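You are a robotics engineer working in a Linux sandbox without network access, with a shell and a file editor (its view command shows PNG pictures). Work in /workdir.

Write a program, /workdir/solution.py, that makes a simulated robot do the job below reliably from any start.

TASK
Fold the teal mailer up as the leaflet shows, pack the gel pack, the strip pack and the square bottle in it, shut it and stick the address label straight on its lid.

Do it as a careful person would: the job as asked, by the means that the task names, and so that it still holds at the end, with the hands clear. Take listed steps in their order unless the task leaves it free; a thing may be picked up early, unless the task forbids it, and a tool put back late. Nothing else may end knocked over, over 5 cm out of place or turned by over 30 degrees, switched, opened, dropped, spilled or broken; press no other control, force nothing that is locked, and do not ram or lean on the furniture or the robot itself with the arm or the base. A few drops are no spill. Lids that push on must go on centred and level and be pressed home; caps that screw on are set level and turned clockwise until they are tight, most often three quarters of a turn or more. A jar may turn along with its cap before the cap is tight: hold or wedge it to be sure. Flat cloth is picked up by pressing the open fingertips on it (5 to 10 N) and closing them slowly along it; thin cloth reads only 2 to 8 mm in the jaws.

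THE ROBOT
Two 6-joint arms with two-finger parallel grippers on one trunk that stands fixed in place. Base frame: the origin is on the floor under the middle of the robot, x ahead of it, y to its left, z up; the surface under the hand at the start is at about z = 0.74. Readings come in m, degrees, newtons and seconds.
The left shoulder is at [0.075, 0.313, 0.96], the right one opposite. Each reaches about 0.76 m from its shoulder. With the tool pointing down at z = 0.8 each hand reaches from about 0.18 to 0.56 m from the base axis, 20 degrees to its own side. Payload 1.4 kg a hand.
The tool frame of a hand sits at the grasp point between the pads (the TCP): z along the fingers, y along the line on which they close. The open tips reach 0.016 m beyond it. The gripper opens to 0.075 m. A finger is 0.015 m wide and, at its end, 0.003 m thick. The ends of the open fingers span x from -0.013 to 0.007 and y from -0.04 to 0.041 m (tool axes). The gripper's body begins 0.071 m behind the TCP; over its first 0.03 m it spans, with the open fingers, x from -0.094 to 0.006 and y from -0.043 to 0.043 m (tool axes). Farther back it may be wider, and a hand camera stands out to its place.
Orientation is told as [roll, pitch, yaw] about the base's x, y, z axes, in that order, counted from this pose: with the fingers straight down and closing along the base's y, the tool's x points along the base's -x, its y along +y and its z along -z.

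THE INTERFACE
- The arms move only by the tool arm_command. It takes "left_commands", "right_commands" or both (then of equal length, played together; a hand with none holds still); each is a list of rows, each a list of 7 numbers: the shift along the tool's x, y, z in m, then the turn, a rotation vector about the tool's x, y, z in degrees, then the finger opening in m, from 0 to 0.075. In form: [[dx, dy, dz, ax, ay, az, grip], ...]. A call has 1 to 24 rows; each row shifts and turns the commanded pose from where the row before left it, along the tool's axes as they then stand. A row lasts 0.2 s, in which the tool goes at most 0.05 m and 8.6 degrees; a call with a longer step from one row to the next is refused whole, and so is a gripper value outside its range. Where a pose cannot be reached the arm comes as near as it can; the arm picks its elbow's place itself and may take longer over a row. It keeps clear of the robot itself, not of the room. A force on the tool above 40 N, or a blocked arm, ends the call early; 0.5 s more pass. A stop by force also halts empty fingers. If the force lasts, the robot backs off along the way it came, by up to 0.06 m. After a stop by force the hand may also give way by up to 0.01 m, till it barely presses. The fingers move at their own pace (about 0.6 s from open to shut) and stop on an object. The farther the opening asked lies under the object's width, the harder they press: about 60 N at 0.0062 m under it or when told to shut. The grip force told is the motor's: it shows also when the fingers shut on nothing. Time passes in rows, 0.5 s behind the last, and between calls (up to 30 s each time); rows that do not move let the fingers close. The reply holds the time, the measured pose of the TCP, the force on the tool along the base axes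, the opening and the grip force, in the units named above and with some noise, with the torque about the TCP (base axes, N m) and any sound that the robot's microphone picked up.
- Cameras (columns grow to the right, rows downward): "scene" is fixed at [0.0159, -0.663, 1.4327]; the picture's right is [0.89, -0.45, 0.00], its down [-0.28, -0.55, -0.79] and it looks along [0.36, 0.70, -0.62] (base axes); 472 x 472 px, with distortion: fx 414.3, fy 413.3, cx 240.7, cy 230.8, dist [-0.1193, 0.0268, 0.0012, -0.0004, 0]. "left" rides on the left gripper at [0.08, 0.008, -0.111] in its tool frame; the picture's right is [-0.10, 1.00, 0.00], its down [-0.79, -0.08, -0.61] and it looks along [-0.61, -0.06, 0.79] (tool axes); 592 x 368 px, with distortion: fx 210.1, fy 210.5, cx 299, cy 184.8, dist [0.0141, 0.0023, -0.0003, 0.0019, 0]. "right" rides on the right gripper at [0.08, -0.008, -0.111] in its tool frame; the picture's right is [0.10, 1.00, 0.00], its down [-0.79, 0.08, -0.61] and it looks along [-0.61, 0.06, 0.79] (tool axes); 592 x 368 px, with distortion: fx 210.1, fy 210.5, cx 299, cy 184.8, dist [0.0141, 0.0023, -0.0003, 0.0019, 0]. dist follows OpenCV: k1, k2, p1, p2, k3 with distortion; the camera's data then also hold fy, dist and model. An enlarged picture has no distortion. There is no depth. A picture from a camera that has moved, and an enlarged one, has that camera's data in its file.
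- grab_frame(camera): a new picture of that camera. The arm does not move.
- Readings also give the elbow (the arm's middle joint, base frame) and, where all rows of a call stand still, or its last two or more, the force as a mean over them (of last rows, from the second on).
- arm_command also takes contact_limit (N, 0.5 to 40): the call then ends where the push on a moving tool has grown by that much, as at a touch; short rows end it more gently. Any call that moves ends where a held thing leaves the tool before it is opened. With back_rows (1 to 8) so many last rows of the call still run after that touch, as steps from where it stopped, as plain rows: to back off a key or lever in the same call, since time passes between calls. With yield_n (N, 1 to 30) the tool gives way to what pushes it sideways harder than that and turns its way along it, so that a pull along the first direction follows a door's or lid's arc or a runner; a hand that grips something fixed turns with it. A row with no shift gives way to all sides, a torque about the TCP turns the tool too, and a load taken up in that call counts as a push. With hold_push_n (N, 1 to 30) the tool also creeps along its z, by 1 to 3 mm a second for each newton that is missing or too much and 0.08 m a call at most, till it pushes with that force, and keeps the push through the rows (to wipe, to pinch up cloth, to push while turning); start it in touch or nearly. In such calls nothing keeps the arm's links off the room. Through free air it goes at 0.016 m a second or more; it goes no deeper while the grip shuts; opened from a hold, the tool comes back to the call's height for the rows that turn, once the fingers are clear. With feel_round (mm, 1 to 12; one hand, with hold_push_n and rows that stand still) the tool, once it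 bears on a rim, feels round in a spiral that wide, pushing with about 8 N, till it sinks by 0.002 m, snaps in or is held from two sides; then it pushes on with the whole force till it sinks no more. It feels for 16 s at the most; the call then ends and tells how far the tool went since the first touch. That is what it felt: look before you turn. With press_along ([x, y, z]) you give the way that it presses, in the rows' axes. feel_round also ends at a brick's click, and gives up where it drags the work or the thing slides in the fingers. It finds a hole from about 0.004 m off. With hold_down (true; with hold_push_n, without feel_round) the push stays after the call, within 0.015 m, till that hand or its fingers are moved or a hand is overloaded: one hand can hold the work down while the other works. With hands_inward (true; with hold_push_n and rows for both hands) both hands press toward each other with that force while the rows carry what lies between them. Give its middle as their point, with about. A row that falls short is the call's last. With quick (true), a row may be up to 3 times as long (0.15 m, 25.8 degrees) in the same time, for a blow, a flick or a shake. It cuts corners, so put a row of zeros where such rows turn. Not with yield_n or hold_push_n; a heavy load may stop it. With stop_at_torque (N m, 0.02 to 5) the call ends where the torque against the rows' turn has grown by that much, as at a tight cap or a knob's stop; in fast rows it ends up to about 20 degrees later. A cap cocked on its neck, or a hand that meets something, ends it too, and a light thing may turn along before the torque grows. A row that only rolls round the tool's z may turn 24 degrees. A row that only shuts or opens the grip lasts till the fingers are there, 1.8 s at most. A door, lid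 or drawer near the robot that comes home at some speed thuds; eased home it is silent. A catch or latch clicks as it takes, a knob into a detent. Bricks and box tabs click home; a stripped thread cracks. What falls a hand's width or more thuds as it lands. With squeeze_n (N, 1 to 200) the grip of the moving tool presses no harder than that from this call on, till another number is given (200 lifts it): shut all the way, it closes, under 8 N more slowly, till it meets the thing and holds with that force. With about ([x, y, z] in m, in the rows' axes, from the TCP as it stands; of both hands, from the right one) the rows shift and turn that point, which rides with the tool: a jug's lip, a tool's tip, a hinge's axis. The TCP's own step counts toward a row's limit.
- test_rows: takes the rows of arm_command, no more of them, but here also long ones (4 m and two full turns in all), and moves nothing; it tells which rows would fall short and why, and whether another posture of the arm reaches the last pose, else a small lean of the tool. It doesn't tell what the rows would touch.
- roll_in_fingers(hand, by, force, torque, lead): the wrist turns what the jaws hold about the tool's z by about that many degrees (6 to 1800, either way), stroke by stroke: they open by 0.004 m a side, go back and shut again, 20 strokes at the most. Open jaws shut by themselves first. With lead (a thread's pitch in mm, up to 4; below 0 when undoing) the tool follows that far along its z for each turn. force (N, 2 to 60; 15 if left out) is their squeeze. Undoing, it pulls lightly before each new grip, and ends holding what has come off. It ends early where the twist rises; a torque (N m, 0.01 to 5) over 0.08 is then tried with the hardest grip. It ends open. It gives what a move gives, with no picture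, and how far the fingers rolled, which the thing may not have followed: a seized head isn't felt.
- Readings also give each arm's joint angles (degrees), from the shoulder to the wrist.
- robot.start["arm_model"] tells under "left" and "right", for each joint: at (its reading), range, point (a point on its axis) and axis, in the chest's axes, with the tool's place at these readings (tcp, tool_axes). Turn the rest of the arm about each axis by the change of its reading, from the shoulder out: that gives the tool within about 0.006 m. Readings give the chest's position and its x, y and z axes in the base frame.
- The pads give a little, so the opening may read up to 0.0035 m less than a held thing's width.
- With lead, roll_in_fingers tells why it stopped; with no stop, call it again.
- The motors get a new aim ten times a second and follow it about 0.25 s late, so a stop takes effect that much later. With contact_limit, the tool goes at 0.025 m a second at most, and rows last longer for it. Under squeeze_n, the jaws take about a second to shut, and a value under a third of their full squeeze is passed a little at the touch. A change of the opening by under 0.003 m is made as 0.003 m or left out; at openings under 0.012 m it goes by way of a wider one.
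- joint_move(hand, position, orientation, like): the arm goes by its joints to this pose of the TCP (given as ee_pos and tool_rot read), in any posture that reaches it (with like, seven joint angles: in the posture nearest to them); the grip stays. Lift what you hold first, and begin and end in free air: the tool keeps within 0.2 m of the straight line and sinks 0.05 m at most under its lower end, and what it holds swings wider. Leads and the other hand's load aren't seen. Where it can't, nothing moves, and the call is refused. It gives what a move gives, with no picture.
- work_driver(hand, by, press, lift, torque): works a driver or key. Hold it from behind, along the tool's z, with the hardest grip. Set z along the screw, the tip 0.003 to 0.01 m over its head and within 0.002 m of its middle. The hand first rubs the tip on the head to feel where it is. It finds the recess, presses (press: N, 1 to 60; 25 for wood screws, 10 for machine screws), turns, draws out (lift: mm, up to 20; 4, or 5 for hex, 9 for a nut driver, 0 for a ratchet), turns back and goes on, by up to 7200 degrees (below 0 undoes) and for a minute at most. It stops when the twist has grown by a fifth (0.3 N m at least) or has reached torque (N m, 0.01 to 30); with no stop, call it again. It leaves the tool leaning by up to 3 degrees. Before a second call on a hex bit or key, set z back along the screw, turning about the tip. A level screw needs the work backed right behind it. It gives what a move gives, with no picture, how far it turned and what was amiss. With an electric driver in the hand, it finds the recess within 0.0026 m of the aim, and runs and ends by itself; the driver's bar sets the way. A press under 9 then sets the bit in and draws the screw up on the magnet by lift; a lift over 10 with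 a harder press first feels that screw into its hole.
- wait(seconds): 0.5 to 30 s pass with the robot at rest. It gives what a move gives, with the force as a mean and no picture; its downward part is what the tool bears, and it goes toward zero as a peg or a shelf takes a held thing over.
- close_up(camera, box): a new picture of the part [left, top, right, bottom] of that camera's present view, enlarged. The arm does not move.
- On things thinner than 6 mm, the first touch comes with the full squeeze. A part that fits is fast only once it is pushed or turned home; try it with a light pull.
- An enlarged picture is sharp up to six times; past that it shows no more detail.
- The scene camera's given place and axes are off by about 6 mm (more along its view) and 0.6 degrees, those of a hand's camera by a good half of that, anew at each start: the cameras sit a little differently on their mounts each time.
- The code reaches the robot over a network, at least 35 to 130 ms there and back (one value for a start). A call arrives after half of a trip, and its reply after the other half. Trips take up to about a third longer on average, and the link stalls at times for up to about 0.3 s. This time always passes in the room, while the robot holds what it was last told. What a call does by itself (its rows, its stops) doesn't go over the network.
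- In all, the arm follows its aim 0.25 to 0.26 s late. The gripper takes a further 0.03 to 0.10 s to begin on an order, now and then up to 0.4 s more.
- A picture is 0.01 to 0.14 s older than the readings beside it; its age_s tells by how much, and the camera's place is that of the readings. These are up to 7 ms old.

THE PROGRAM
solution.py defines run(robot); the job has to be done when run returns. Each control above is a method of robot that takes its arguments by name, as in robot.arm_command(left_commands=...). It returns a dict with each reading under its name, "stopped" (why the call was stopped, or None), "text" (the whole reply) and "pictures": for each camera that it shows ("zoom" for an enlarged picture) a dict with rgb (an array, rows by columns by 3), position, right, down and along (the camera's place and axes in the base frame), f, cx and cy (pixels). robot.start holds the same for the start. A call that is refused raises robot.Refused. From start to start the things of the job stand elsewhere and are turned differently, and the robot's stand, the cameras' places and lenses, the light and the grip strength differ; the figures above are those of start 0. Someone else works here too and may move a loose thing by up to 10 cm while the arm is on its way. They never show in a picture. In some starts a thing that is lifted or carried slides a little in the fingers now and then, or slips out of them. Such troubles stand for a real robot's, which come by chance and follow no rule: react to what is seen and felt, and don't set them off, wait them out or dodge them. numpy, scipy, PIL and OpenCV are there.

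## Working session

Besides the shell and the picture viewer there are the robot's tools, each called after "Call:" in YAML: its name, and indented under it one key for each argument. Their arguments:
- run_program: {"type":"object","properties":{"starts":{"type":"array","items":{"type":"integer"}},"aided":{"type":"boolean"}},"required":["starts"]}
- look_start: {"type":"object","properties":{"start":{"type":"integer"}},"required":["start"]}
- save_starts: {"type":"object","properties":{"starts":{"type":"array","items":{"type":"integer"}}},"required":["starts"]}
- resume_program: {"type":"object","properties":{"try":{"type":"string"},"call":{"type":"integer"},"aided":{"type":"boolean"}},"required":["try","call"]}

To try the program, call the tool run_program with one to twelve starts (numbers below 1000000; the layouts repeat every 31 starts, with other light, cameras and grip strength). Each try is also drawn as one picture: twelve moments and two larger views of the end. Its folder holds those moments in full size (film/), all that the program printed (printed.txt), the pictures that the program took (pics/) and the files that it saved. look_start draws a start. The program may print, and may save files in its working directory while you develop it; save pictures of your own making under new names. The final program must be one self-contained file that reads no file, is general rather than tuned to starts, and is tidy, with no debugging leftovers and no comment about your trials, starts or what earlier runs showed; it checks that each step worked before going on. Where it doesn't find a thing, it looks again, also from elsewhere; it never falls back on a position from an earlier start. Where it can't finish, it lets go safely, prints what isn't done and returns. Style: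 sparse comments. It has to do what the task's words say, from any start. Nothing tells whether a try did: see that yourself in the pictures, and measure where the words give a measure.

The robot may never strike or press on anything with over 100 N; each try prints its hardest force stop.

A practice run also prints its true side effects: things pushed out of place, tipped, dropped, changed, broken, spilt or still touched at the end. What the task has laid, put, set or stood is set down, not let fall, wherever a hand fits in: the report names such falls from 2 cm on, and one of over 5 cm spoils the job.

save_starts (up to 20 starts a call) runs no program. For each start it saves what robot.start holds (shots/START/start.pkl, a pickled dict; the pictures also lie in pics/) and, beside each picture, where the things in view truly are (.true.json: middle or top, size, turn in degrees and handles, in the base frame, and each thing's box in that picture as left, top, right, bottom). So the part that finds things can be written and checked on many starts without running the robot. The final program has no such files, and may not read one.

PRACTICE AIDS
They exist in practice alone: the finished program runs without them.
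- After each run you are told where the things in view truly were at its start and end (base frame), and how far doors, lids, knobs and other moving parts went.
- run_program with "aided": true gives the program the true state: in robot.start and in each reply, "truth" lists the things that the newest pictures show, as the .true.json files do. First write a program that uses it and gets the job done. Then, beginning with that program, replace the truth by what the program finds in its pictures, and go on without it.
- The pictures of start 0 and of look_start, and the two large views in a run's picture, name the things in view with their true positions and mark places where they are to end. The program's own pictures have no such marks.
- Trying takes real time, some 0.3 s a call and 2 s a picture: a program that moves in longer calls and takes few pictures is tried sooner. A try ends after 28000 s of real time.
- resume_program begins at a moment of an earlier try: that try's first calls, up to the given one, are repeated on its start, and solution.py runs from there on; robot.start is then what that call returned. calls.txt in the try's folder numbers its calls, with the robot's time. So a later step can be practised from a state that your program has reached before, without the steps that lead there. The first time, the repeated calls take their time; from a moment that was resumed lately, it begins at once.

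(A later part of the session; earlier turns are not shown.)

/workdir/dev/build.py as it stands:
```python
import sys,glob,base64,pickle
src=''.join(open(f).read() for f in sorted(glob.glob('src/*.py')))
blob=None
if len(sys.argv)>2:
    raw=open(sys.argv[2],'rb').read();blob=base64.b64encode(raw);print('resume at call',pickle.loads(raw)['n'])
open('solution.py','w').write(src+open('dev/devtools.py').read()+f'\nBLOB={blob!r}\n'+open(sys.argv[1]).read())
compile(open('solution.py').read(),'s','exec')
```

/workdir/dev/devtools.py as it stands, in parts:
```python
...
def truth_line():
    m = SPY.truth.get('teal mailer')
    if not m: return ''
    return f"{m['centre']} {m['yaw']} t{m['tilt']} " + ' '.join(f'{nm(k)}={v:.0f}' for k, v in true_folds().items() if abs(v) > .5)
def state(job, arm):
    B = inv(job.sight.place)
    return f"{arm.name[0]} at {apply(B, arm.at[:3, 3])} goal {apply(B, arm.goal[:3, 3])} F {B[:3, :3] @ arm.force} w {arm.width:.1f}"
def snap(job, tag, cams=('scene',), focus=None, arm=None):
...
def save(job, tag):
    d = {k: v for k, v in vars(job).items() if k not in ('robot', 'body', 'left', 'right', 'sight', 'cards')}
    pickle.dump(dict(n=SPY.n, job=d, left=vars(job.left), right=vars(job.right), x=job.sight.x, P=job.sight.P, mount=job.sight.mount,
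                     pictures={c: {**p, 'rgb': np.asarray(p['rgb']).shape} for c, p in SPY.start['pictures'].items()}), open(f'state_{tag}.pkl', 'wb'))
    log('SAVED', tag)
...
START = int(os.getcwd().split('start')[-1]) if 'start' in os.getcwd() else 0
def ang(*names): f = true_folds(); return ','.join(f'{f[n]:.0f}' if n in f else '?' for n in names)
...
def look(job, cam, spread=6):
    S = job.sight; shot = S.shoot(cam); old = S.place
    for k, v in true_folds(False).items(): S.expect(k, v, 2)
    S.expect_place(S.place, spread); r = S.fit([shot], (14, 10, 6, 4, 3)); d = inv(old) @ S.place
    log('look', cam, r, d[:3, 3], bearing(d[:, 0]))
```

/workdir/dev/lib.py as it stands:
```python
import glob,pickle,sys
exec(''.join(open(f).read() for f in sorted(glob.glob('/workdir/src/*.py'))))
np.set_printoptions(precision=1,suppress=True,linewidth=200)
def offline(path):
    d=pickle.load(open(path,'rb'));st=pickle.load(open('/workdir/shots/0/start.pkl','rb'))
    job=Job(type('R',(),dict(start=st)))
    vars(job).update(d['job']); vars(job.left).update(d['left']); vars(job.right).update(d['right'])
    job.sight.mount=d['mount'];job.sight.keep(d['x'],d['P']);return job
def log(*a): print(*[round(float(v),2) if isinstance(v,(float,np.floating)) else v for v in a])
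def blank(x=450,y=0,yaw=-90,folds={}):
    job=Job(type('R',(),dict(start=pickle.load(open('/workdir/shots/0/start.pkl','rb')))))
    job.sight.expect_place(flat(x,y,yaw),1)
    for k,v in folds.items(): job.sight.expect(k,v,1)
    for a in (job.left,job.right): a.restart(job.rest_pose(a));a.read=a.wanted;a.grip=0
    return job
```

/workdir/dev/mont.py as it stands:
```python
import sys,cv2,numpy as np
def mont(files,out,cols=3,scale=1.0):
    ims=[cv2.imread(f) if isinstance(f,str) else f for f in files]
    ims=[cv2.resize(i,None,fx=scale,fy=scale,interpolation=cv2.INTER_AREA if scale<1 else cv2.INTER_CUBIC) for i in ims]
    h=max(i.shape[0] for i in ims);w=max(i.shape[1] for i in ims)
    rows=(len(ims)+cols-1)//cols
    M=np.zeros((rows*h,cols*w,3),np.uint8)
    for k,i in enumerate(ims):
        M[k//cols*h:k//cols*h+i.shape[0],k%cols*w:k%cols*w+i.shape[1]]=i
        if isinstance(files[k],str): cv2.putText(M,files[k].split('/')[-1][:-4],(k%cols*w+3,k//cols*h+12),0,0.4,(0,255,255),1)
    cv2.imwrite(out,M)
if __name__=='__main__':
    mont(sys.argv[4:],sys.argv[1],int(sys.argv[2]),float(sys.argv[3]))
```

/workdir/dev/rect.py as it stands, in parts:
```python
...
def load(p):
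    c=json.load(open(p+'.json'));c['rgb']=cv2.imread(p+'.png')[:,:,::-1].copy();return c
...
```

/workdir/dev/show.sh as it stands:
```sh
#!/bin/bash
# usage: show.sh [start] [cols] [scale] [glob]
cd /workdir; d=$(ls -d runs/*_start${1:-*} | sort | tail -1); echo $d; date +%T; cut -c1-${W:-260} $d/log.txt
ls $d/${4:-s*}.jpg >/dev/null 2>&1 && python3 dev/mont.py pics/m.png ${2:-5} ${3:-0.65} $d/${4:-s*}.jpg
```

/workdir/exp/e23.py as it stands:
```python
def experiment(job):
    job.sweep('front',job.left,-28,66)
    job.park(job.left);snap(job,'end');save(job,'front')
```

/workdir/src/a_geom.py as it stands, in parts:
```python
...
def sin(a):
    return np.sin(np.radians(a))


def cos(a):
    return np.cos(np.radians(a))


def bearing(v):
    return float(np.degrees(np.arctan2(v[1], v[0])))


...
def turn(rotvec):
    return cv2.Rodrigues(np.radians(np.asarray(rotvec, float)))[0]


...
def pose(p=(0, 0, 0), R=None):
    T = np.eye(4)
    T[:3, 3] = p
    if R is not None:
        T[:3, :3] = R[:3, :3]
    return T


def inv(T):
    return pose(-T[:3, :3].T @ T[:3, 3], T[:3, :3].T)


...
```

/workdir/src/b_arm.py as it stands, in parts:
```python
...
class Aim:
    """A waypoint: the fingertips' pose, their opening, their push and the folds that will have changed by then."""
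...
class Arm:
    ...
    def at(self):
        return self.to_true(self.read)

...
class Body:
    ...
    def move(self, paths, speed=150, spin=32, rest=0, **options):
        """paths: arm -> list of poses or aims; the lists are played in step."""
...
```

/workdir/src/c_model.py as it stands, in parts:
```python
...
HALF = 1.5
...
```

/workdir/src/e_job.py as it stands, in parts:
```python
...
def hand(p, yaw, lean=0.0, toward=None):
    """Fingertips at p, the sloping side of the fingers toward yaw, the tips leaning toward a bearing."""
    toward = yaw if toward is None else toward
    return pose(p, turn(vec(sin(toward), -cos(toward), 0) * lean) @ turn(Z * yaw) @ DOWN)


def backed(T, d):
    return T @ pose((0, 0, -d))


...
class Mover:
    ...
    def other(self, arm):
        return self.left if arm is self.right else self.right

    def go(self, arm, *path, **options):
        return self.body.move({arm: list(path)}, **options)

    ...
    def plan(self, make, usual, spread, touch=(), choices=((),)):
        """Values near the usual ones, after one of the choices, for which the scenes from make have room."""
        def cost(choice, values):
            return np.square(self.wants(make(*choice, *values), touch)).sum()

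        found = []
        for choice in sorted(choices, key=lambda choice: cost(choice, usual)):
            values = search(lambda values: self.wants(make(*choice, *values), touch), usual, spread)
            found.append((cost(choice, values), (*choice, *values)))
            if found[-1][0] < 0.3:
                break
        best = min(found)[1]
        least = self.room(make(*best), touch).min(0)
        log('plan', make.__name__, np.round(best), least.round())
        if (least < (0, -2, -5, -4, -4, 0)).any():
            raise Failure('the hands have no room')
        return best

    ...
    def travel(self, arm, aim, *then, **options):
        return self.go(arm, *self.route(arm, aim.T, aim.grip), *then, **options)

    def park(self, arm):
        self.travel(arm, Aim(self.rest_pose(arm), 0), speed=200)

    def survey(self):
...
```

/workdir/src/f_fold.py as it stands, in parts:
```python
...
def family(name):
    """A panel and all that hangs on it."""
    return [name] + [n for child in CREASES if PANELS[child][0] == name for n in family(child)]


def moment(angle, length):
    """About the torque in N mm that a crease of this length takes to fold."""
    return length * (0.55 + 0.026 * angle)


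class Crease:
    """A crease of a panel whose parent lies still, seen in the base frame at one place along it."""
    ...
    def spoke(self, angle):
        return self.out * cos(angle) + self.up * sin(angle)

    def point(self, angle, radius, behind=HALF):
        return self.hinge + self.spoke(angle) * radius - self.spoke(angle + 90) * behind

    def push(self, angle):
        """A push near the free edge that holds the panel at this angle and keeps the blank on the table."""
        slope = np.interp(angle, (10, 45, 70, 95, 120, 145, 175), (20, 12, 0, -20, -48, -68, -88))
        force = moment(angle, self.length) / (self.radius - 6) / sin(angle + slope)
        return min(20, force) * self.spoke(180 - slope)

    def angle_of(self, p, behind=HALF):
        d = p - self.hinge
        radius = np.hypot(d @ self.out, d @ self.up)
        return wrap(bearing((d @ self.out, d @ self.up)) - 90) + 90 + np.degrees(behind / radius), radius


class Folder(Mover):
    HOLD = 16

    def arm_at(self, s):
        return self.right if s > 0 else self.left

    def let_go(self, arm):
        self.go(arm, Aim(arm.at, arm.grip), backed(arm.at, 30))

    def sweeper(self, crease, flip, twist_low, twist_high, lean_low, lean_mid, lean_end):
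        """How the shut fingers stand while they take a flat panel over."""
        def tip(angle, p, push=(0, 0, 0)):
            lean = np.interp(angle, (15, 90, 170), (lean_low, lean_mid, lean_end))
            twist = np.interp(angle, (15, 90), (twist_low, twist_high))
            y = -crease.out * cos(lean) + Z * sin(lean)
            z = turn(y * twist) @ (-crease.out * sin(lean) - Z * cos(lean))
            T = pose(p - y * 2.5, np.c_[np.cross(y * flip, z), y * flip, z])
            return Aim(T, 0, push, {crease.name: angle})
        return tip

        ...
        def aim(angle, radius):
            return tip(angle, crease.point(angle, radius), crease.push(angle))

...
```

```bash
cd /workdir; python3 - <<'E'
p='src/f_fold.py';s=open(p).read()
a=s.index('    def push(self, angle)');b=s.index('    def angle_of(')
s=s[:a]+'''    def push(self, angle):
        """A push near the free edge that holds the panel at this angle and keeps the blank on the table."""
        slope = np.interp(angle, (10, 45, 70, 95, 120, 145, 175), (20, 12, 2, -20, -48, -71, -88))
        force = moment(angle, self.length) / (self.radius - 6) / sin(angle + slope)
        return min(20, force) * self.spoke(180 - slope)

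    def jam(self, angle):
        """A push on the free edge that lifts it by friction."""
        lift = moment(angle, self.length) / self.radius * min(1, angle / 8)
        return self.spoke(angle + 90) * lift - self.spoke(angle) * 3 * moment(25, self.length) / self.radius

'''+s[b:]
s=s.replace("HOLD = 16","HOLD = 21")
a=s.index('    def sweeper(')
s=s[:a]+'''    def sweeper(self, crease, flip, twists, leans):
        """How the shut fingers stand at each stage while they take a flat panel over."""
        def tip(stage, p, push=(0, 0, 0)):
            lean, twist = np.interp(stage, (0, 30, 90, 170), leans), np.interp(stage, (20, 90), twists)
            y = -crease.out * cos(lean) + Z * sin(lean)
            z = turn(y * twist) @ (-crease.out * sin(lean) - Z * cos(lean))
            T = pose(p - y * 2.5, np.c_[np.cross(y * flip, z), y * flip, z])
            return Aim(T, 0, push, {crease.name: stage})
        return tip

    def against(self, T, aim):
        """The holder bears down and takes up part of the other hand's push."""
        return Aim(T, 0, -Z * self.HOLD - 0.45 * aim.push * (1, 1, 0))

    def plan_sweep(self, name, arm, along, depth):
        """The poses of the hand that takes a panel over and of the one that holds its parent down."""
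        holder, crease = self.other(arm), Crease(self.sight, name, along)
        side = np.cross(Z, crease.out)
        own = np.sign(side[1] * arm.side)
        spot = crease.hinge - crease.out * depth + Z * HALF
        ahead = bearing(spot - (60, 300 * holder.side, 0))

        def holding(aside, deeper, yaw, lean, toward):
            return hand(spot + side * aside - crease.out * deeper, yaw, lean, toward)

        def sweeping(flip, *values):
            tip, T = self.sweeper(crease, flip, values[:2], values[2:6]), holding(*values[6:])
            aims = [tip(0, crease.point(20, crease.radius), crease.jam(20))]
            aims += [tip(a, crease.point(a, crease.radius - 8), crease.push(a)) for a in (50, 95, 140, 172)]
            return [{arm: aim, holder: self.against(T, aim)} for aim in aims[:4]] + [
                {arm: aims[3], holder: Aim(backed(T, 40), 0)}, {arm: aims[4]},
                {arm: tip(30, crease.point(0, crease.radius + 12))}]

        flip, *values = self.plan(sweeping, (own * 4, own * 15, 2, 18, 28, 18, -own * 12, 0, ahead, 20, ahead),
                                  (8, 20, 6, 8, 16, 16, 18, 10, 110, 15, 70), family(name), ((1,), (-1,)))
        return (flip, values[:2], values[2:6]), holding(*values[6:])

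    def sweep(self, name, arm, along, depth):
        holder = self.other(arm)
        values, hold = self.plan_sweep(name, arm, along, depth)
        self.travel(holder, Aim(backed(hold, 30), 0), Aim(hold, 0), Aim(hold, 0, -Z * self.HOLD))
        crease = Crease(self.sight, name, along)
        self.travel(arm, self.sweeper(crease, *values)(0, crease.point(0, crease.radius + 10) + Z * 30))
        look(self, arm.name, 2)
        crease = Crease(self.sight, name, along)
        tip, edge, out = self.sweeper(crease, *values), crease.point(0, crease.radius), crease.out

        def work(*aims, speed=50):
            self.body.move({arm: list(aims), holder: [self.against(hold, aim) for aim in aims]}, speed=speed)
            log(ang(name), *crease.angle_of(arm.at[:3, 3], 3), state(self, arm), truth_line()[:32])

        def engage(stage, push):
            work(tip(stage, edge + out * 9 + Z * 10), tip(stage, edge + out * 8, -Z * 2.5),
                 tip(stage, edge, -Z * 2.5 - out * 1.5), tip(stage, edge, -Z * 2 + push))

        engage(0, crease.jam(0))
        for a in (8, 16, 24):
            work(tip(0, crease.point(a, crease.radius), crease.jam(a)))
        work(tip(0, crease.point(12, crease.radius), crease.jam(12) / 2), tip(0, edge + out * 14 + Z * 10))
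        engage(30, -out * 4)
        for a in (25, 45, 65, 85, 105, 125, 140):
            work(tip(max(a, 30), crease.point(a, crease.radius - np.interp(a, (25, 85), (4, 8))), crease.push(a)), speed=70)
        snap(self, 'mid')
        self.let_go(holder)
        self.park(holder)
        log('free', ang(name), truth_line()[:32])
        for a in (155, 170, 180):
            self.go(arm, tip(a, crease.point(a, crease.radius - 8), crease.push(a)), speed=70)
            log(a, ang(name), *crease.angle_of(arm.at[:3, 3], 3), state(self, arm), truth_line()[:32])
        snap(self, 'flat')
        self.go(arm, *[tip(a, crease.point(a, crease.radius - 8), crease.push(a) * max(0, a - 100) / 80)
                       for a in (160, 140, 120, 100, 70)])
        self.go(arm, backed(arm.goal, 40))
        log('rest', truth_line())


class Job(Folder):
    pass
'''
open(p,'w').write(s)
E
cat > /tmp/t.py <<'E'
exec(open('dev/lib.py').read())
import time
for x,y,yaw in ((430,-59,-93),(450,0,-60),(430,0,-30),(430,0,0)):
    job=blank(x,y,yaw);t=time.time()
    for arm,al in ((job.right,28),(job.left,-28)):
        if yaw>-50 and arm is job.left: continue
        try: job.plan_sweep('front',arm,al,72)
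        except Failure as e: print('fail')
    print(x,y,yaw,round(time.time()-t,1))
E
python3 /tmp/t.py
```

```text
plan sweeping [ -1.  11.  27.   7.  23.  18.   5. -24.   5. -10.  31. -82.] [35. 31. 42. 16. 50. -6.]
fail
plan sweeping [  1.  -9. -25.   6.  18.  22.  13.  26.   7.  14.  33.  87.] [51. 31. 45. 15. 50.  7.]
430 -59 -93 32.5
plan sweeping [  1.   6.  16.   4.  18.  28.  18. -17.   2.  -2.  29. -59.] [29. 30. 99. 12. 50. 19.]
plan sweeping [  1.  -7. -34.   3.  15.  18.   6.  29.  -4.  25.  34.  96.] [41. 30. 58.  5. 50. -9.]
fail
450 0 -60 15.9
plan sweeping [  1.   4.  16.   2.  18.  33.  22. -16.   2.  -6.  24. -54.] [44. 30. 98. 30. 50. 20.]
430 0 -30 3.7
plan sweeping [  1.  -0.   1.   3.  18.  33.  26.  -2.   4.  -1.  24. -60.] [ 34.  36. 123.  50.  50.  19.]
430 0 0 4.1
```

```bash
cd /workdir; sed -i 's/-28,66/-28,72/' exp/e23.py; python3 dev/build.py exp/e23.py runs/030_start6/state_cal.pkl
```

```text
resume at call 24
```

Call:
resume_program:
  try: "030_start6"
  call: 24
  aided: true

```text
start 6: the program ran to its end; ended at 94 s after 28 calls; force stops 0; side effects: none; picture: runs/037_start6/film.png
truly, at the start (base frame, m): teal mailer middle [0.43, -0.059, 0.741], turned -93.0 degrees; gel pack middle [0.517, 0.254, 0.748], turned 119.0 degrees; teal mailer inside top [0.434, -0.059, 0.743], turned -93.0 degrees; strip pack middle [0.413, 0.264, 0.748], turned 61.0 degrees; square bottle middle [0.606, 0.359, 0.755], turned 9.0 degrees; address label middle [0.503, -0.371, 0.815], turned -95.0 degrees; teal mailer right front ear middle [0.343, -0.173, 0.741], turned to -0.0 degrees (shut 90.0, open 0.0); teal mailer front wall middle [0.348, -0.055, 0.741], turned to -0.0 degrees (shut 90.0, open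 0.0); teal mailer right outer wall middle [0.424, -0.186, 0.741], turned to -0.0 degrees (shut 90.0, open 0.0); teal mailer right wall top middle [0.422, -0.218, 0.741], turned to 0.0 degrees (shut 90.0, open 0.0); teal mailer right inner wall middle [0.421, -0.25, 0.741], turned to 0.0 degrees (shut 90.0, open 0.0); teal mailer left front ear middle [0.354, 0.064, 0.741], turned to -0.0 degrees (shut 90.0, open 0.0); teal mailer right back ear middle [0.506, -0.181, 0.741], turned to 0.0 degrees (shut 90.0, open 0.0); teal mailer back wall middle [0.513, -0.063, 0.741], turned to -0.0 degrees (shut 90.0, open 0.0); teal mailer left outer wall middle [0.436, 0.069, 0.741], turned to -0.0 degrees (shut 90.0, open 0.0); teal mailer left wall top middle [0.438, 0.101, 0.741], turned to 0.0 degrees (shut 90.0, open 0.0)
truly, at the end (base frame, m): teal mailer middle [0.435, -0.059, 0.742], turned -94.0 degrees; gel pack middle [0.517, 0.254, 0.748], turned 119.0 degrees; teal mailer inside top [0.439, -0.059, 0.743], turned -94.0 degrees; strip pack middle [0.413, 0.264, 0.748], turned 61.0 degrees; square bottle middle [0.606, 0.359, 0.755], turned 9.0 degrees; address label middle [0.503, -0.371, 0.815], turned -95.0 degrees; teal mailer right front ear middle [0.353, -0.172, 0.762], turned to 0.0 degrees (shut 90.0, open 0.0); teal mailer right inner wall middle [0.42, -0.25, 0.742], turned to 0.0 degrees (shut 90.0, open 0.0); teal mailer right wall top middle [0.422, -0.219, 0.742], turned to 0.0 degrees (shut 90.0, open 0.0); teal mailer right outer wall middle [0.425, -0.186, 0.742], turned to 0.1 degrees (shut 90.0, open 0.0); teal mailer left front ear middle [0.371, 0.065, 0.762], turned to 0.0 degrees (shut 90.0, open 0.0); teal mailer left inner wall middle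 [0.449, 0.132, 0.742], turned to -0.0 degrees (shut 90.0, open 0.0); teal mailer front wall middle [0.361, -0.054, 0.762], turned to 46.7 degrees (shut 90.0, open 0.0); label feeder middle [0.54, -0.374, 0.777], turned -95.0 degrees; teal mailer right back ear middle [0.507, -0.184, 0.742], turned to 0.0 degrees (shut 90.0, open 0.0); teal mailer left wall top middle [0.447, 0.1, 0.742], turned to -0.0 degrees (shut 90.0, open 0.0)
truly, parts that move: teal mailer right front ear turns from 90 (shut) to 0 (open) degrees: -0 at the start, -0 to -0 on the way, 0 at the end; teal mailer front wall turns from 90 (shut) to 0 (open) degrees: -0 at the start, -0 to 78.2 on the way, 46.7 at the end; teal mailer right outer wall turns from 90 (shut) to 0 (open) degrees: -0 at the start, -0 to 0.1 on the way, 0.1 at the end; teal mailer right wall top turns from 90 (shut) to 0 (open) degrees: 0 at the start, 0 to 0 on the way, 0 at the end; teal mailer right inner wall turns from 90 (shut) to 0 (open) degrees: 0 at the start, 0 to 0 on the way, 0 at the end; teal mailer left front ear turns from 90 (shut) to 0 (open) degrees: -0 at the start, -0 to -0 on the way, 0 at the end; teal mailer right back ear turns from 90 (shut) to 0 (open) degrees: 0 at the start, 0 to 0 on the way, 0 at the end; teal mailer back wall turns from 90 (shut) to 0 (open) degrees: -0 at the start, -0 to -0 on the way, 0 at the end
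```

```bash
cd /workdir; dev/show.sh 6 3 0.8
```

```text
runs/037_start6
21:16:56
[1] plan sweeping [  1.  -9. -18.   6.  20.  28.  13.  24.   4.  10.  31.  91.] [46. 32. 48. 18. 50.  1.]
[4] look left 0.67 [ 1.5 -1.4 -0. ] 0.16
[5] 0 -1.22 53.93 l at [ -33.4 -107.8   -2.6] goal [ -28.  -113.8   -0.3] F [-0.  10.4 -0.7] w 0.0 [0.43, -0.058, 0.741] -93.0 t0 
[6] 6 5.89 52.8 l at [ -33.  -106.7    3.9] goal [ -28.  -113.4    7.7] F [0.8 9.7 5.1] w 0.0 [0.43, -0.058, 0.741] -93.0 t0 f
[7] 11 11.37 52.78 l at [ -33.5 -106.2    8.9] goal [ -28.  -112.    15.6] F [0.4 9.4 5.7] w 0.0 [0.43, -0.058, 0.741] -93.0 t0 f
[8] 15 17.76 47.93 l at [ -35.8 -100.5   13.2] goal [ -28.  -109.4   23.2] F [0.3 8.5 7. ] w 0.0 [0.434, -0.059, 0.741] -94.0 t0 
[9] 1 6.15 73.58 l at [ -31.1 -127.4    6.4] goal [ -28.  -127.8    9.7] F [-0.  -1.1  3.3] w 0.0 [0.434, -0.059, 0.741] -94.0 t0 
[10] 1 -0.16 50.89 l at [ -30.5 -104.8   -1.6] goal [ -28.  -113.7   -0.8] F [ 0.1  2.  -0.2] w 0.0 [0.435, -0.059, 0.741] -94.0 t0 
[11] 19 22.81 49.05 l at [ -31.3 -100.3   17.7] goal [ -28.  -105.3   21.8] F [0.2 4.1 4.4] w 0.0 [0.435, -0.059, 0.741] -94.0 t0 
[12] 40 47.22 49.74 l at [-31.4 -89.9  35.9] goal [-28.  -94.1  36.3] F [0.5 6.7 2. ] w 0.0 [0.435, -0.059, 0.741] -94.0 t0 
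[13] 78 88.78 55.47 l at [-30.5 -58.2  56.8] goal [-28.  -79.   45.7] F [0.7 5.2 1.5] w 0.0 [0.435, -0.059, 0.741] -94.0 t0 
[14] 56 115.32 69.43 l at [-32.2 -27.   65.5] goal [-28.  -62.   49.3] F [-0.5  1.5  2.2] w 0.0 [0.435, -0.059, 0.741] -94.0 t0 
[15] 47 132.78 76.44 l at [-38.9  -4.3  59.6] goal [-28.  -45.   48.4] F [-0.2  0.3 -1.1] w 0.0 [0.435, -0.059, 0.741] -94.0 t0 
[16] 47 156.56 43.33 l at [-53.9 -15.5  21.4] goal [-28.  -29.3  41.8] F [ 0.3  1.  -2.2] w 0.0 [0.435, -0.059, 0.741] -94.0 t0 
[17] 47 183.96 26.35 l at [-58.2 -27.7   2.7] goal [-28.  -19.6  33.6] F [ 0.1  1.4 -5.3] w 0.0 [0.435, -0.059, 0.741] -94.0 t0 
[18] mid [0.435, -0.059, 0.741] -94.0 t0 front=47 | 
[20] free 47 [0.435, -0.059, 0.741] -94.0 t0 
[21] 155 47 187.23 25.22 l at [-58.  -28.8   1.3] goal [-28.  -12.4  23. ] F [  1.1   2.6 -13.6] w 0.0 [0.435, -0.059, 0.741] -94.0 t0 
[22] 170 47 190.05 24.34 l at [-57.7 -29.7   0.2] goal [-28.   -8.1  11. ] F [  2.3   2.8 -21.5] w 0.0 [0.435, -0.059, 0.741] -94.0 t0 
[23] 180 47 191.66 24.09 l at [-57.8 -30.   -0.4] goal [-28.   -7.1   2.5] F [  2.9   3.1 -26. ] w 0.0 [0.435, -0.059, 0.741] -94.0 t0 
[24] flat [0.435, -0.059, 0.741] -94.0 t0 front=47 | 
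[26] rest [0.435, -0.059, 0.742] -94.0 t0 front=47
[28] end [0.435, -0.059, 0.742] -94.0 t0 front=47 | 
[28] SAVED front
[28] real 85.39 cpu 19.32
```

```bash
cd /workdir; python3 - <<'E'
p='src/f_fold.py';s=open(p).read()
s=s.replace("0.55 + 0.026 * angle","0.6 + 0.016 * angle")
a=s.index('    def point(self');b=s.index('class Folder')
s=s[:a]+'''    def point(self, angle, depth=0.0):
        """Where a fingertip is that reaches this deep behind the free edge."""
        return (self.hinge + self.spoke(angle) * self.radius - self.spoke(angle + 90) * HALF
                - self.spoke(max(angle, 78)) * depth)

    def angle_at(self, p, depth=0.0):
        angles = np.arange(-10, 200.0)
        return angles[np.argmin([np.linalg.norm(self.point(a, depth) - p) for a in angles])]

    def push(self, angle, extra=0.0):
        """A push on the panel's back that holds it at this angle and keeps the blank on the table."""
        slope = np.interp(angle, (10, 30, 50, 70, 90, 120, 140, 175), (22, 12, -2, -8, -24, -54, -72, -88))
        force = (moment(angle, self.length) + extra) / (self.radius - angle / 12) / sin(angle + slope)
        return np.clip(force, 1, 20) * self.spoke(180 - slope)

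    def jam(self, angle, extra=0.0):
        """A push on the free edge that lifts it by friction."""
        lift = (moment(angle, self.length) * min(1, angle / 8) + extra) / self.radius
        return self.spoke(angle + 90) * lift - self.spoke(angle) * 2.8 * moment(25, self.length) / self.radius


'''+s[b:]
s=s.replace("crease.point(20, crease.radius)","crease.point(20)").replace("crease.point(a, crease.radius - 8), crease.push(a)) for a in (50","crease.point(a, 14), crease.push(a)) for a in (50").replace("tip(30, crease.point(0, crease.radius + 12))","tip(30, crease.point(0) + crease.out * 12)")
a=s.index('    def sweep(self')
s=s[:a]+'''    def sweep(self, name, arm, along, depth):
        holder = self.other(arm)
        values, hold = self.plan_sweep(name, arm, along, depth)
        self.travel(holder, Aim(backed(hold, 30), 0), Aim(hold, 0), Aim(hold, 0, -Z * self.HOLD))
        crease = Crease(self.sight, name, along)
        self.travel(arm, self.sweeper(crease, *values)(0, crease.point(0) + crease.out * 10 + Z * 30))
        look(self, arm.name, 2)
        crease = Crease(self.sight, name, along)
        tip, out, hands = self.sweeper(crease, *values), crease.out, [arm, holder]

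        def work(*aims, speed=60):
            paths = {arm: list(aims), holder: [self.against(hold, aim) for aim in aims]}
            self.body.move({hand: paths[hand] for hand in hands}, speed=speed)

        def engage(stage):
            edge = crease.point(0)
            work(tip(stage, edge + out * 9 + Z * 10), tip(stage, edge + out * 8, -Z * 2.5),
                 tip(stage, edge, -Z * 2.5 - out * 1.5), tip(stage, edge, -Z * 2 - out * 3.5))
            miss = arm.at[:3, 3] - tip(stage, edge).T[:3, 3]
            crease.hinge += miss
            log('engaged', ang(name), miss, state(self, arm))

        def follow(aim, angle, end, step, extra=0.0):
            """Steps round the crease, each time with as much more push as the last step lacked."""
            angles = np.arange(-10, 200.0)
            arc = np.array([aim(a, 0).T[:3, 3] for a in angles])
            for _ in range(int((end - angle) / step) + 5):
                goal = min(angle + step, end + 3)
                work(aim(goal, extra))
                angle = angles[np.linalg.norm(arc - arm.at[:3, 3], axis=1).argmin()]
                extra += 0.003 * crease.radius ** 2 * (goal - angle)
                off = (arm.at - aim(angle, 0).T)[:3, 3] @ crease.spoke(angle)
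                log(goal, angle, ang(name), 'off', off, 'extra', extra, state(self, arm)[-24:], truth_line()[:29])
                if angle > end - 2:
                    break
            return angle, extra

        def sweeping(a, extra):
            return tip(max(a, 30), crease.point(a, np.interp(a, (8, 60), (6, 15))), crease.push(a, extra))

        engage(0)
        work(tip(0, crease.point(0), crease.jam(0) - Z * 2))
        follow(lambda a, extra: tip(0, crease.point(a), crease.jam(a, extra)), 0, 26, 9)
        work(tip(0, crease.point(12), crease.jam(12) / 2), tip(0, crease.point(0) + out * 14 + Z * 10))
        engage(30)
        angle, extra = follow(sweeping, 8, 140, 14)
        snap(self, 'mid')
        self.let_go(holder)
        self.park(holder)
        hands.remove(holder)
        log('free', ang(name), truth_line()[:32])
        angle, extra = follow(sweeping, angle, 172, 14, extra)
        snap(self, 'flat')
        self.go(arm, *[tip(a, crease.point(a, 15), crease.push(a, extra) * max(0, a - 100) / 80)
                       for a in (160, 140, 120, 100, 70)])
        self.go(arm, backed(arm.goal, 40))
        log('rest', truth_line())


class Job(Folder):
    pass
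'''
open(p,'w').write(s)
E
python3 dev/build.py exp/e23.py runs/030_start6/state_cal.pkl
```

```text
resume at call 24
```

Call:
resume_program:
  try: "030_start6"
  call: 24
  aided: true

```text
start 6: the program ran to its end; ended at 36 s after 1 calls; force stops 0; side effects: none; picture: runs/038_start6/film.png
truly, at the start (base frame, m): teal mailer middle [0.43, -0.059, 0.741], turned -93.0 degrees; gel pack middle [0.517, 0.254, 0.748], turned 119.0 degrees; teal mailer inside top [0.434, -0.059, 0.743], turned -93.0 degrees; strip pack middle [0.413, 0.264, 0.748], turned 61.0 degrees; square bottle middle [0.606, 0.359, 0.755], turned 9.0 degrees; address label middle [0.503, -0.371, 0.815], turned -95.0 degrees; teal mailer right front ear middle [0.343, -0.173, 0.741], turned to -0.0 degrees (shut 90.0, open 0.0); teal mailer front wall middle [0.348, -0.055, 0.741], turned to -0.0 degrees (shut 90.0, open 0.0); teal mailer right outer wall middle [0.424, -0.186, 0.741], turned to -0.0 degrees (shut 90.0, open 0.0); teal mailer right wall top middle [0.422, -0.218, 0.741], turned to 0.0 degrees (shut 90.0, open 0.0); teal mailer right inner wall middle [0.421, -0.25, 0.741], turned to 0.0 degrees (shut 90.0, open 0.0); teal mailer left front ear middle [0.354, 0.064, 0.741], turned to -0.0 degrees (shut 90.0, open 0.0); teal mailer right back ear middle [0.506, -0.181, 0.741], turned to 0.0 degrees (shut 90.0, open 0.0); teal mailer back wall middle [0.513, -0.063, 0.741], turned to -0.0 degrees (shut 90.0, open 0.0); teal mailer left outer wall middle [0.436, 0.069, 0.741], turned to -0.0 degrees (shut 90.0, open 0.0); teal mailer left wall top middle [0.438, 0.101, 0.741], turned to 0.0 degrees (shut 90.0, open 0.0)
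truly, at the end (base frame, m): teal mailer middle [0.43, -0.059, 0.741], turned -93.0 degrees; gel pack middle [0.517, 0.254, 0.748], turned 119.0 degrees; teal mailer inside top [0.434, -0.059, 0.743], turned -93.0 degrees; strip pack middle [0.413, 0.264, 0.748], turned 61.0 degrees; square bottle middle [0.606, 0.359, 0.755], turned 9.0 degrees; address label middle [0.503, -0.371, 0.815], turned -95.0 degrees; teal mailer right front ear middle [0.343, -0.173, 0.741], turned to -0.0 degrees (shut 90.0, open 0.0); teal mailer right inner wall middle [0.421, -0.25, 0.741], turned to 0.0 degrees (shut 90.0, open 0.0); teal mailer right wall top middle [0.422, -0.218, 0.741], turned to 0.0 degrees (shut 90.0, open 0.0); teal mailer right outer wall middle [0.424, -0.186, 0.741], turned to -0.0 degrees (shut 90.0, open 0.0); teal mailer left inner wall middle [0.44, 0.133, 0.741], turned to 0.0 degrees (shut 90.0, open 0.0); teal mailer left front ear middle [0.354, 0.064, 0.741], turned to -0.0 degrees (shut 90.0, open 0.0); teal mailer left wall top middle [0.438, 0.101, 0.741], turned to 0.0 degrees (shut 90.0, open 0.0); label feeder middle [0.54, -0.374, 0.777], turned -95.0 degrees; teal mailer right back ear middle [0.506, -0.181, 0.741], turned to 0.0 degrees (shut 90.0, open 0.0); teal mailer front wall middle [0.348, -0.055, 0.741], turned to -0.0 degrees (shut 90.0, open 0.0)
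truly, parts that move: teal mailer right front ear turns from 90 (shut) to 0 (open) degrees: -0 at the start, -0 to -0 on the way, -0 at the end; teal mailer front wall turns from 90 (shut) to 0 (open) degrees: -0 at the start, -0 to -0 on the way, -0 at the end; teal mailer right outer wall turns from 90 (shut) to 0 (open) degrees: -0 at the start, -0 to -0 on the way, -0 at the end; teal mailer right wall top turns from 90 (shut) to 0 (open) degrees: 0 at the start, 0 to 0 on the way, 0 at the end; teal mailer right inner wall turns from 90 (shut) to 0 (open) degrees: 0 at the start, 0 to 0 on the way, 0 at the end; teal mailer left front ear turns from 90 (shut) to 0 (open) degrees: -0 at the start, -0 to -0 on the way, -0 at the end; teal mailer right back ear turns from 90 (shut) to 0 (open) degrees: 0 at the start, 0 to 0 on the way, 0 at the end; teal mailer back wall turns from 90 (shut) to 0 (open) degrees: -0 at the start, -0 to -0 on the way, -0 at the end
EXC
```

```bash
cd /workdir; dev/show.sh 6 3 0.8
```

```text
runs/038_start6
21:19:26
[1] plan sweeping [  1.  -9. -26.   7.  22.  37.  26.  24.   7.  28.  18.  78.] [42. 32. 46. 26. 50. -3.]
[1] Traceback (most recent call last):
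  File "solution.py", line 1116, in run
    experiment(restore(BLOB) if BLOB else Job(SPY))
    ~~~~~~~~~~^^^^^^^^^^^^^^^^^^^^^^^^^^^^^^^^^^^^^
  File "solution.py", line 1145, in experiment
    job.sweep('front',job.left,-28,72)
    ~~~~~~~~~^^^^^^^^^^^^^^^^^^^^^^^^^
  File "solution.py", line 989, in sweep
    values, hold = self.plan_sweep(name, arm, along, depth)
                   ~~~~~~~~~~~~~~~^^^^^^^^^^^^^^^^^^^^^^^^^
  File "solution.py", line 983, in plan_sweep
    flip, *values = self.plan(sweeping, (own * 4, own * 15, 2, 18, 28, 18, -own * 12, 0, ahead, 20, ahead),
                    ~~~~~~~~~^^^^^^^^^^^^^^^^^^^^^^^^^^^^^^^^^^^^^^^^^^^^^^^^^^^^^^^^^^^^^^^^^^^^^^^^^^^^^^
                              (8, 20, 6, 8, 16, 16, 18, 10, 110, 15, 70), family(name), ((1,), (-1,)))
                              ^^^^^^^^^^^^^^^^^^^^^^^^^^^^^^^^^^^^^^^^^^^^^^^^^^^^^^^^^^^^^^^^^^^^^^^^
  File "solution.py", line 842, in plan
    raise Failure('the hands have no room')
<run_path>.Failure: the hands have no room

[1] real 20.54 cpu 20.6
```

```bash
cd /workdir; sed -i 's/(0, -2, -5, -4, -4, 0))/(0, -2, -5, -4, -4, -8))/' src/e_job.py; python3 dev/build.py exp/e23.py runs/030_start6/state_cal.pkl
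```

```text
resume at call 24
```

Call:
resume_program:
  try: "030_start6"
  call: 24
  aided: true

```text
start 6: the program ran to its end; ended at 63 s after 8 calls; force stops 0; side effects: wj mailer is still touched; wj mailer front is still touched; picture: runs/039_start6/film.png
truly, at the start (base frame, m): teal mailer middle [0.43, -0.059, 0.741], turned -93.0 degrees; gel pack middle [0.517, 0.254, 0.748], turned 119.0 degrees; teal mailer inside top [0.434, -0.059, 0.743], turned -93.0 degrees; strip pack middle [0.413, 0.264, 0.748], turned 61.0 degrees; square bottle middle [0.606, 0.359, 0.755], turned 9.0 degrees; address label middle [0.503, -0.371, 0.815], turned -95.0 degrees; teal mailer right front ear middle [0.343, -0.173, 0.741], turned to -0.0 degrees (shut 90.0, open 0.0); teal mailer front wall middle [0.348, -0.055, 0.741], turned to -0.0 degrees (shut 90.0, open 0.0); teal mailer right outer wall middle [0.424, -0.186, 0.741], turned to -0.0 degrees (shut 90.0, open 0.0); teal mailer right wall top middle [0.422, -0.218, 0.741], turned to 0.0 degrees (shut 90.0, open 0.0); teal mailer right inner wall middle [0.421, -0.25, 0.741], turned to 0.0 degrees (shut 90.0, open 0.0); teal mailer left front ear middle [0.354, 0.064, 0.741], turned to -0.0 degrees (shut 90.0, open 0.0); teal mailer right back ear middle [0.506, -0.181, 0.741], turned to 0.0 degrees (shut 90.0, open 0.0); teal mailer back wall middle [0.513, -0.063, 0.741], turned to -0.0 degrees (shut 90.0, open 0.0); teal mailer left outer wall middle [0.436, 0.069, 0.741], turned to -0.0 degrees (shut 90.0, open 0.0); teal mailer left wall top middle [0.438, 0.101, 0.741], turned to 0.0 degrees (shut 90.0, open 0.0)
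truly, at the end (base frame, m): teal mailer middle [0.433, -0.059, 0.741], turned -94.0 degrees; gel pack middle [0.517, 0.254, 0.748], turned 119.0 degrees; teal mailer inside top [0.437, -0.059, 0.743], turned -94.0 degrees; strip pack middle [0.413, 0.264, 0.748], turned 61.0 degrees; square bottle middle [0.606, 0.359, 0.755], turned 9.0 degrees; address label middle [0.503, -0.371, 0.815], turned -95.0 degrees; teal mailer front wall middle [0.35, -0.054, 0.745], turned to 6.5 degrees (shut 90.0, open 0.0); teal mailer back wall middle [0.516, -0.064, 0.742], turned to 0.0 degrees (shut 90.0, open 0.0); teal mailer left front ear middle [0.359, 0.065, 0.745], turned to 0.0 degrees (shut 90.0, open 0.0); teal mailer right outer wall middle [0.425, -0.186, 0.742], turned to 0.1 degrees (shut 90.0, open 0.0); teal mailer right back ear middle [0.507, -0.182, 0.742], turned to 0.0 degrees (shut 90.0, open 0.0); teal mailer left outer wall middle [0.441, 0.068, 0.742], turned to 0.0 degrees (shut 90.0, open 0.0); teal mailer left back ear middle [0.522, 0.054, 0.742], turned to 0.0 degrees (shut 90.0, open 0.0); teal mailer lid middle [0.597, -0.069, 0.742], turned to -0.0 degrees (shut 90.0, open 0.0); teal mailer right front ear middle [0.344, -0.172, 0.745], turned to 0.0 degrees (shut 90.0, open 0.0); teal mailer right wall top middle [0.423, -0.218, 0.742], turned to -0.0 degrees (shut 90.0, open 0.0)
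truly, parts that move: teal mailer right front ear turns from 90 (shut) to 0 (open) degrees: -0 at the start, -0 to -0 on the way, 0 at the end; teal mailer front wall turns from 90 (shut) to 0 (open) degrees: -0 at the start, -0 to 6.5 on the way, 6.5 at the end; teal mailer right outer wall turns from 90 (shut) to 0 (open) degrees: -0 at the start, -0 to 0.1 on the way, 0.1 at the end; teal mailer right wall top turns from 90 (shut) to 0 (open) degrees: 0 at the start, 0 to 0 on the way, -0 at the end; teal mailer right inner wall turns from 90 (shut) to 0 (open) degrees: 0 at the start, 0 to 0 on the way, 0 at the end; teal mailer left front ear turns from 90 (shut) to 0 (open) degrees: -0 at the start, -0 to -0 on the way, 0 at the end; teal mailer right back ear turns from 90 (shut) to 0 (open) degrees: 0 at the start, 0 to 0 on the way, 0 at the end; teal mailer back wall turns from 90 (shut) to 0 (open) degrees: -0 at the start, -0 to -0 on the way, 0 at the end
EXC
```

```bash
cd /workdir; dev/show.sh 6 3 0.8
```

```text
runs/039_start6
21:21:01
[1] plan sweeping [  1.  -9. -26.   7.  22.  37.  26.  24.   7.  28.  18.  78.] [42. 32. 46. 26. 50. -3.]
[4] look left 0.68 [ 1.6 -1.3 -0. ] 0.26
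[5] engaged 1 [ 3.2  3.2 -3.1] l at [ -31.3 -110.7   -3.4] goal [ -28.  -113.8   -0.3] F [-0.1  2.7 -0.8] w 0.0
[7] 9 6.0 5 off -5.8 extra 29.55 6] F [0.1 7.7 4.6] w 0.0 [0.433, -0.059, 0.741] -94.0 
[8]    ! arm_command  ['left hand out of reach, approached as far as the arm can: row 1 (row 1: the arm would meet the other arm; short by 0.007 m and 0.0 degrees)']
[8] Traceback (most recent call last):
  File "solution.py", line 1116, in run
    experiment(restore(BLOB) if BLOB else Job(SPY))
    ~~~~~~~~~~^^^^^^^^^^^^^^^^^^^^^^^^^^^^^^^^^^^^^
  File "solution.py", line 1145, in experiment
    job.sweep('front',job.left,-28,72)
    ~~~~~~~~~^^^^^^^^^^^^^^^^^^^^^^^^^
  File "solution.py", line 1029, in sweep
    follow(lambda a, extra: tip(0, crease.point(a), crease.jam(a, extra)), 0, 26, 9)
    ~~~~~~^^^^^^^^^^^^^^^^^^^^^^^^^^^^^^^^^^^^^^^^^^^^^^^^^^^^^^^^^^^^^^^^^^^^^^^^^^
  File "solution.py", line 1015, in follow
    work(aim(goal, extra))
    ~~~~^^^^^^^^^^^^^^^^^^
  File "solution.py", line 999, in work
    self.body.move({hand: paths[hand] for hand in hands}, speed=speed)
    ~~~~~~~~~~~~~~^^^^^^^^^^^^^^^^^^^^^^^^^^^^^^^^^^^^^^^^^^^^^^^^^^^^
  File "solution.py", line 250, in move
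    raise Failure('a hand cannot reach far enough')
<run_path>.Failure: a hand cannot reach far enough

[8] real 41.46 cpu 15.58
```

```bash
cd /workdir; cat dev/top.py; cat > /tmp/t.py <<'E'
import json,glob,numpy as np
for s in range(31):
    T={}
    for f in glob.glob(f'shots/{s}/pics/*.true.json'):
        d=json.load(open(f))
        d=d if isinstance(d,list) else d.get('things',d)
        for t in d: T[t['name']]=t
    def f(n):
        t=T.get(n)
        return '%4d,%4d,%4d'%(t['centre'][0]*1000,t['centre'][1]*1000,t['yaw']) if t else '      -       '
    print('%2d'%s,*[f(n) for n in ('teal mailer','address label','gel pack','strip pack','square bottle')],sep=' | ')
E
python3 /tmp/t.py
```

```text
exec(open('dev/lib.py').read())
import json
sys.path.insert(0,'dev');from mont import mont
def top(s,cell=4.0,cam='scene'):
    st=pickle.load(open(f'shots/{s}/start.pkl','rb'));b=Body(type('R',(),dict(start=st)))
    sh=Shot(cam,st['pictures'][cam],b)
    gx,gy=np.meshgrid(np.arange(900,100,-cell),np.arange(600,-600,-cell),indexing='ij')
    uv=sh.project(np.dstack([gx,gy,0*gx+TABLE]));im=(sample(sh.rgb,uv)*sh.within(uv)[...,None])[...,::-1].astype('u1').copy()
    for x in range(200,900,100): cv2.line(im,(0,int((900-x)/cell)),(6,int((900-x)/cell)),(0,0,255),1);cv2.line(im,(147,int((900-x)/cell)),(153,int((900-x)/cell)),(0,0,255),1)
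    cv2.putText(im,str(s),(10,14),0,.5,(0,255,255),1);return im
if __name__=='__main__': mont([top(s) for s in range(30)],'pics/m.png',5)
 0 |  364,   6,-101 |  407,-370, -76 |  546, 207, 161 |  404, 346, -76 |  312, 286, 113
 1 |  447,  64, -68 |  402,-277,-102 |  645, 327, 159 |  534, 384, 103 |  447, 461, -31
 2 |  463,   5, -92 |  491,-381,-102 |  575, 401,  18 |  446, 375,  92 |  378, 274, 161
 3 |  478, -64,  23 |  584,-293, -78 |  409, 280, -32 |  644, 337,-155 |  593, 223,-140
 4 |  367, -11,-109 |  366,-377, -80 |  449, 292,-144 |  580, 221,  51 |  371, 397, -44
 5 |  388, -30, -84 |  555,-413, -98 |  594, 108,  61 |  484, 290, 140 |  401, 182, -91
 6 |  430, -59, -93 |  503,-371, -95 |  517, 254, 119 |  413, 264,  61 |  606, 359,   9
 7 |  366,-105, -28 |  476,-406, -72 |  497, 347,  65 |  275, 154,  10 |  325, 263, 125
 8 |  306,  38,-103 |  378,-392, -59 |  530, 139, -23 |  548, 256, -48 |  305, 366, 125
 9 |  445,  14, -60 |  645,-225, -93 |  564, 258,  93 |  435, 327,  -3 |  344, 281,  99
10 |  458, -55,-116 |  502,-387, -74 |  365, 314, 165 |  617, 219, 171 |  438, 219, -21
11 |  402,  42, -83 |  413,-413,-115 |  583, 184, 113 |  535, 328, -71 |  415, 261,  93
12 |  480,-122,-117 |  474,-426,-120 |  746, 212,-104 |  541, 177,-111 |  542, 329,-148
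13 |  435,  66, -91 |  402,-438, -76 |  612, 172,   9 |  574, 297, -85 |  378, 334,-178
14 |  434, -61, -91 |  658,-382, -76 |  461, 218, -11 |  700, 185,-162 |  574, 184, 133
15 |  474,   3, -87 |  517,-391, -56 |  664, 285, 114 |  473, 314, -19 |  421, 430,-115
16 |  443,  61,-116 |  586,-373, -72 |  683, 265, 118 |  499, 352,-129 |  386, 303, 155
17 |  384, -64,-111 |  521,-327,-125 |  361, 333,  31 |  286, 216,-140 |  498, 177, 150
18 |  349, -51,-115 |  461,-397,-115 |  444, 295, 134 |  594, 229, -99 |  316, 258, 109
19 |  420, -15,-103 |  640,-417,-112 |  636, 212,-163 |  453, 272, -94 |  378, 226, -90
20 |  358,-155, -56 |  499,-391,-114 |  423, 174,-161 |  388, 281,  96 |  313, 133, -64
21 |  379,  40, -90 |  517,-312, -79 |  576, 207, 174 |  293, 217,-175 |  369, 342,-138
22 |  406,  -6, -63 |  552,-405,-105 |  612, 219, 176 |  462, 295,  81 |  600, 128, -22
23 |  450,  81,-142 |  586,-255, -94 |  385, 301,-141 |  634, 337,  88 |  435, 442, -30
24 |  427,  38,-126 |  370,-389,-109 |  556, 283, 134 |  370, 262, -16 |  329, 394, 168
25 |  461,-190, -86 |  613,-503, -80 |  649, 195,  21 |  532, 152,-115 |  396, 109,-140
26 |  443,-138,-111 |  438,-522,-100 |  520, 215, -84 |  389, 116, 103 |  392, 224, 127
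27 |  490,  30,-129 |  571,-319, -81 |  546, 275, -35 |  564, 396,  82 |  410, 248,-108
28 |  467, -74,-111 |  462,-451, -75 |  601, 280,-142 |  696, 176,   2 |  422, 230, 117
29 |  464,  -9, -81 |  565,-284,-126 |  536, 409,  38 |  643, 301, -40 |  437, 296,  99
30 |  457, 144, -93 |  480,-300, -75 |  734, 261, 111 |  564, 393, 165 |  430, 452,  -5
```

```bash
cd /workdir; python3 dev/top.py
```

```text
(no output)
```

View /workdir/pics/m.png

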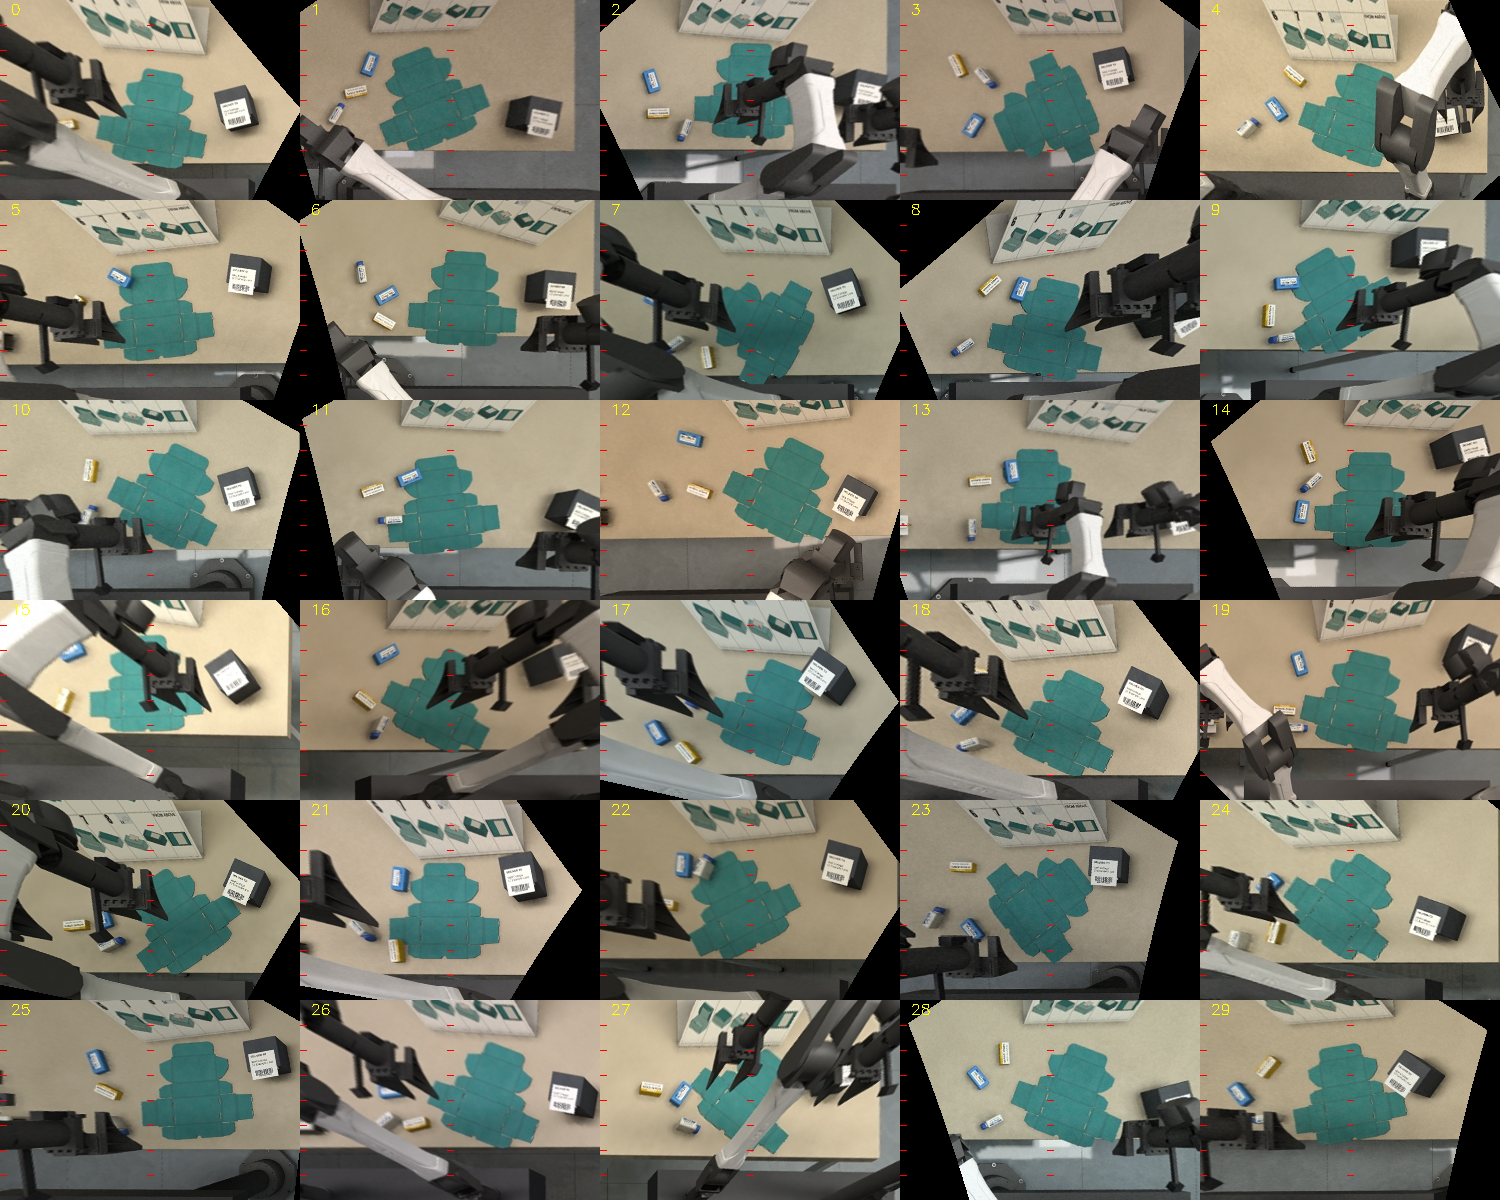

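```bash
cd /workdir; cat > exp/e26.py <<'E'
def experiment(job):
    job.survey();save(job,'cal')
    if START%31==7:
        job.sweep('flap',job.left,0,80);job.park(job.left);look(job,'scene');save(job,'flap')
        job.sweep('front',job.right,25,72);job.park(job.right)
    else:
        job.sweep(('wing',1),job.right,174,100);job.park(job.right);look(job,'scene');save(job,'wing')
        job.sweep(('wing',-1),job.left,174,100);job.park(job.left)
    snap(job,'end')
E
python3 - <<'E'
p='/workdir/src/f_fold.py';s=open(p).read()
s=s.replace("log(goal, angle, ang(name), 'off', off, 'extra', extra, state(self, arm)[-24:], truth_line()[:29])","log(goal, angle, ang(name), f'off {off:.0f} x {extra:.0f}', (inv(self.sight.place)[:3,:3] @ arm.force).round(), truth_line()[:29])")
open(p,'w').write(s)
E
python3 dev/build.py exp/e26.py
```

```text
(no output)
```

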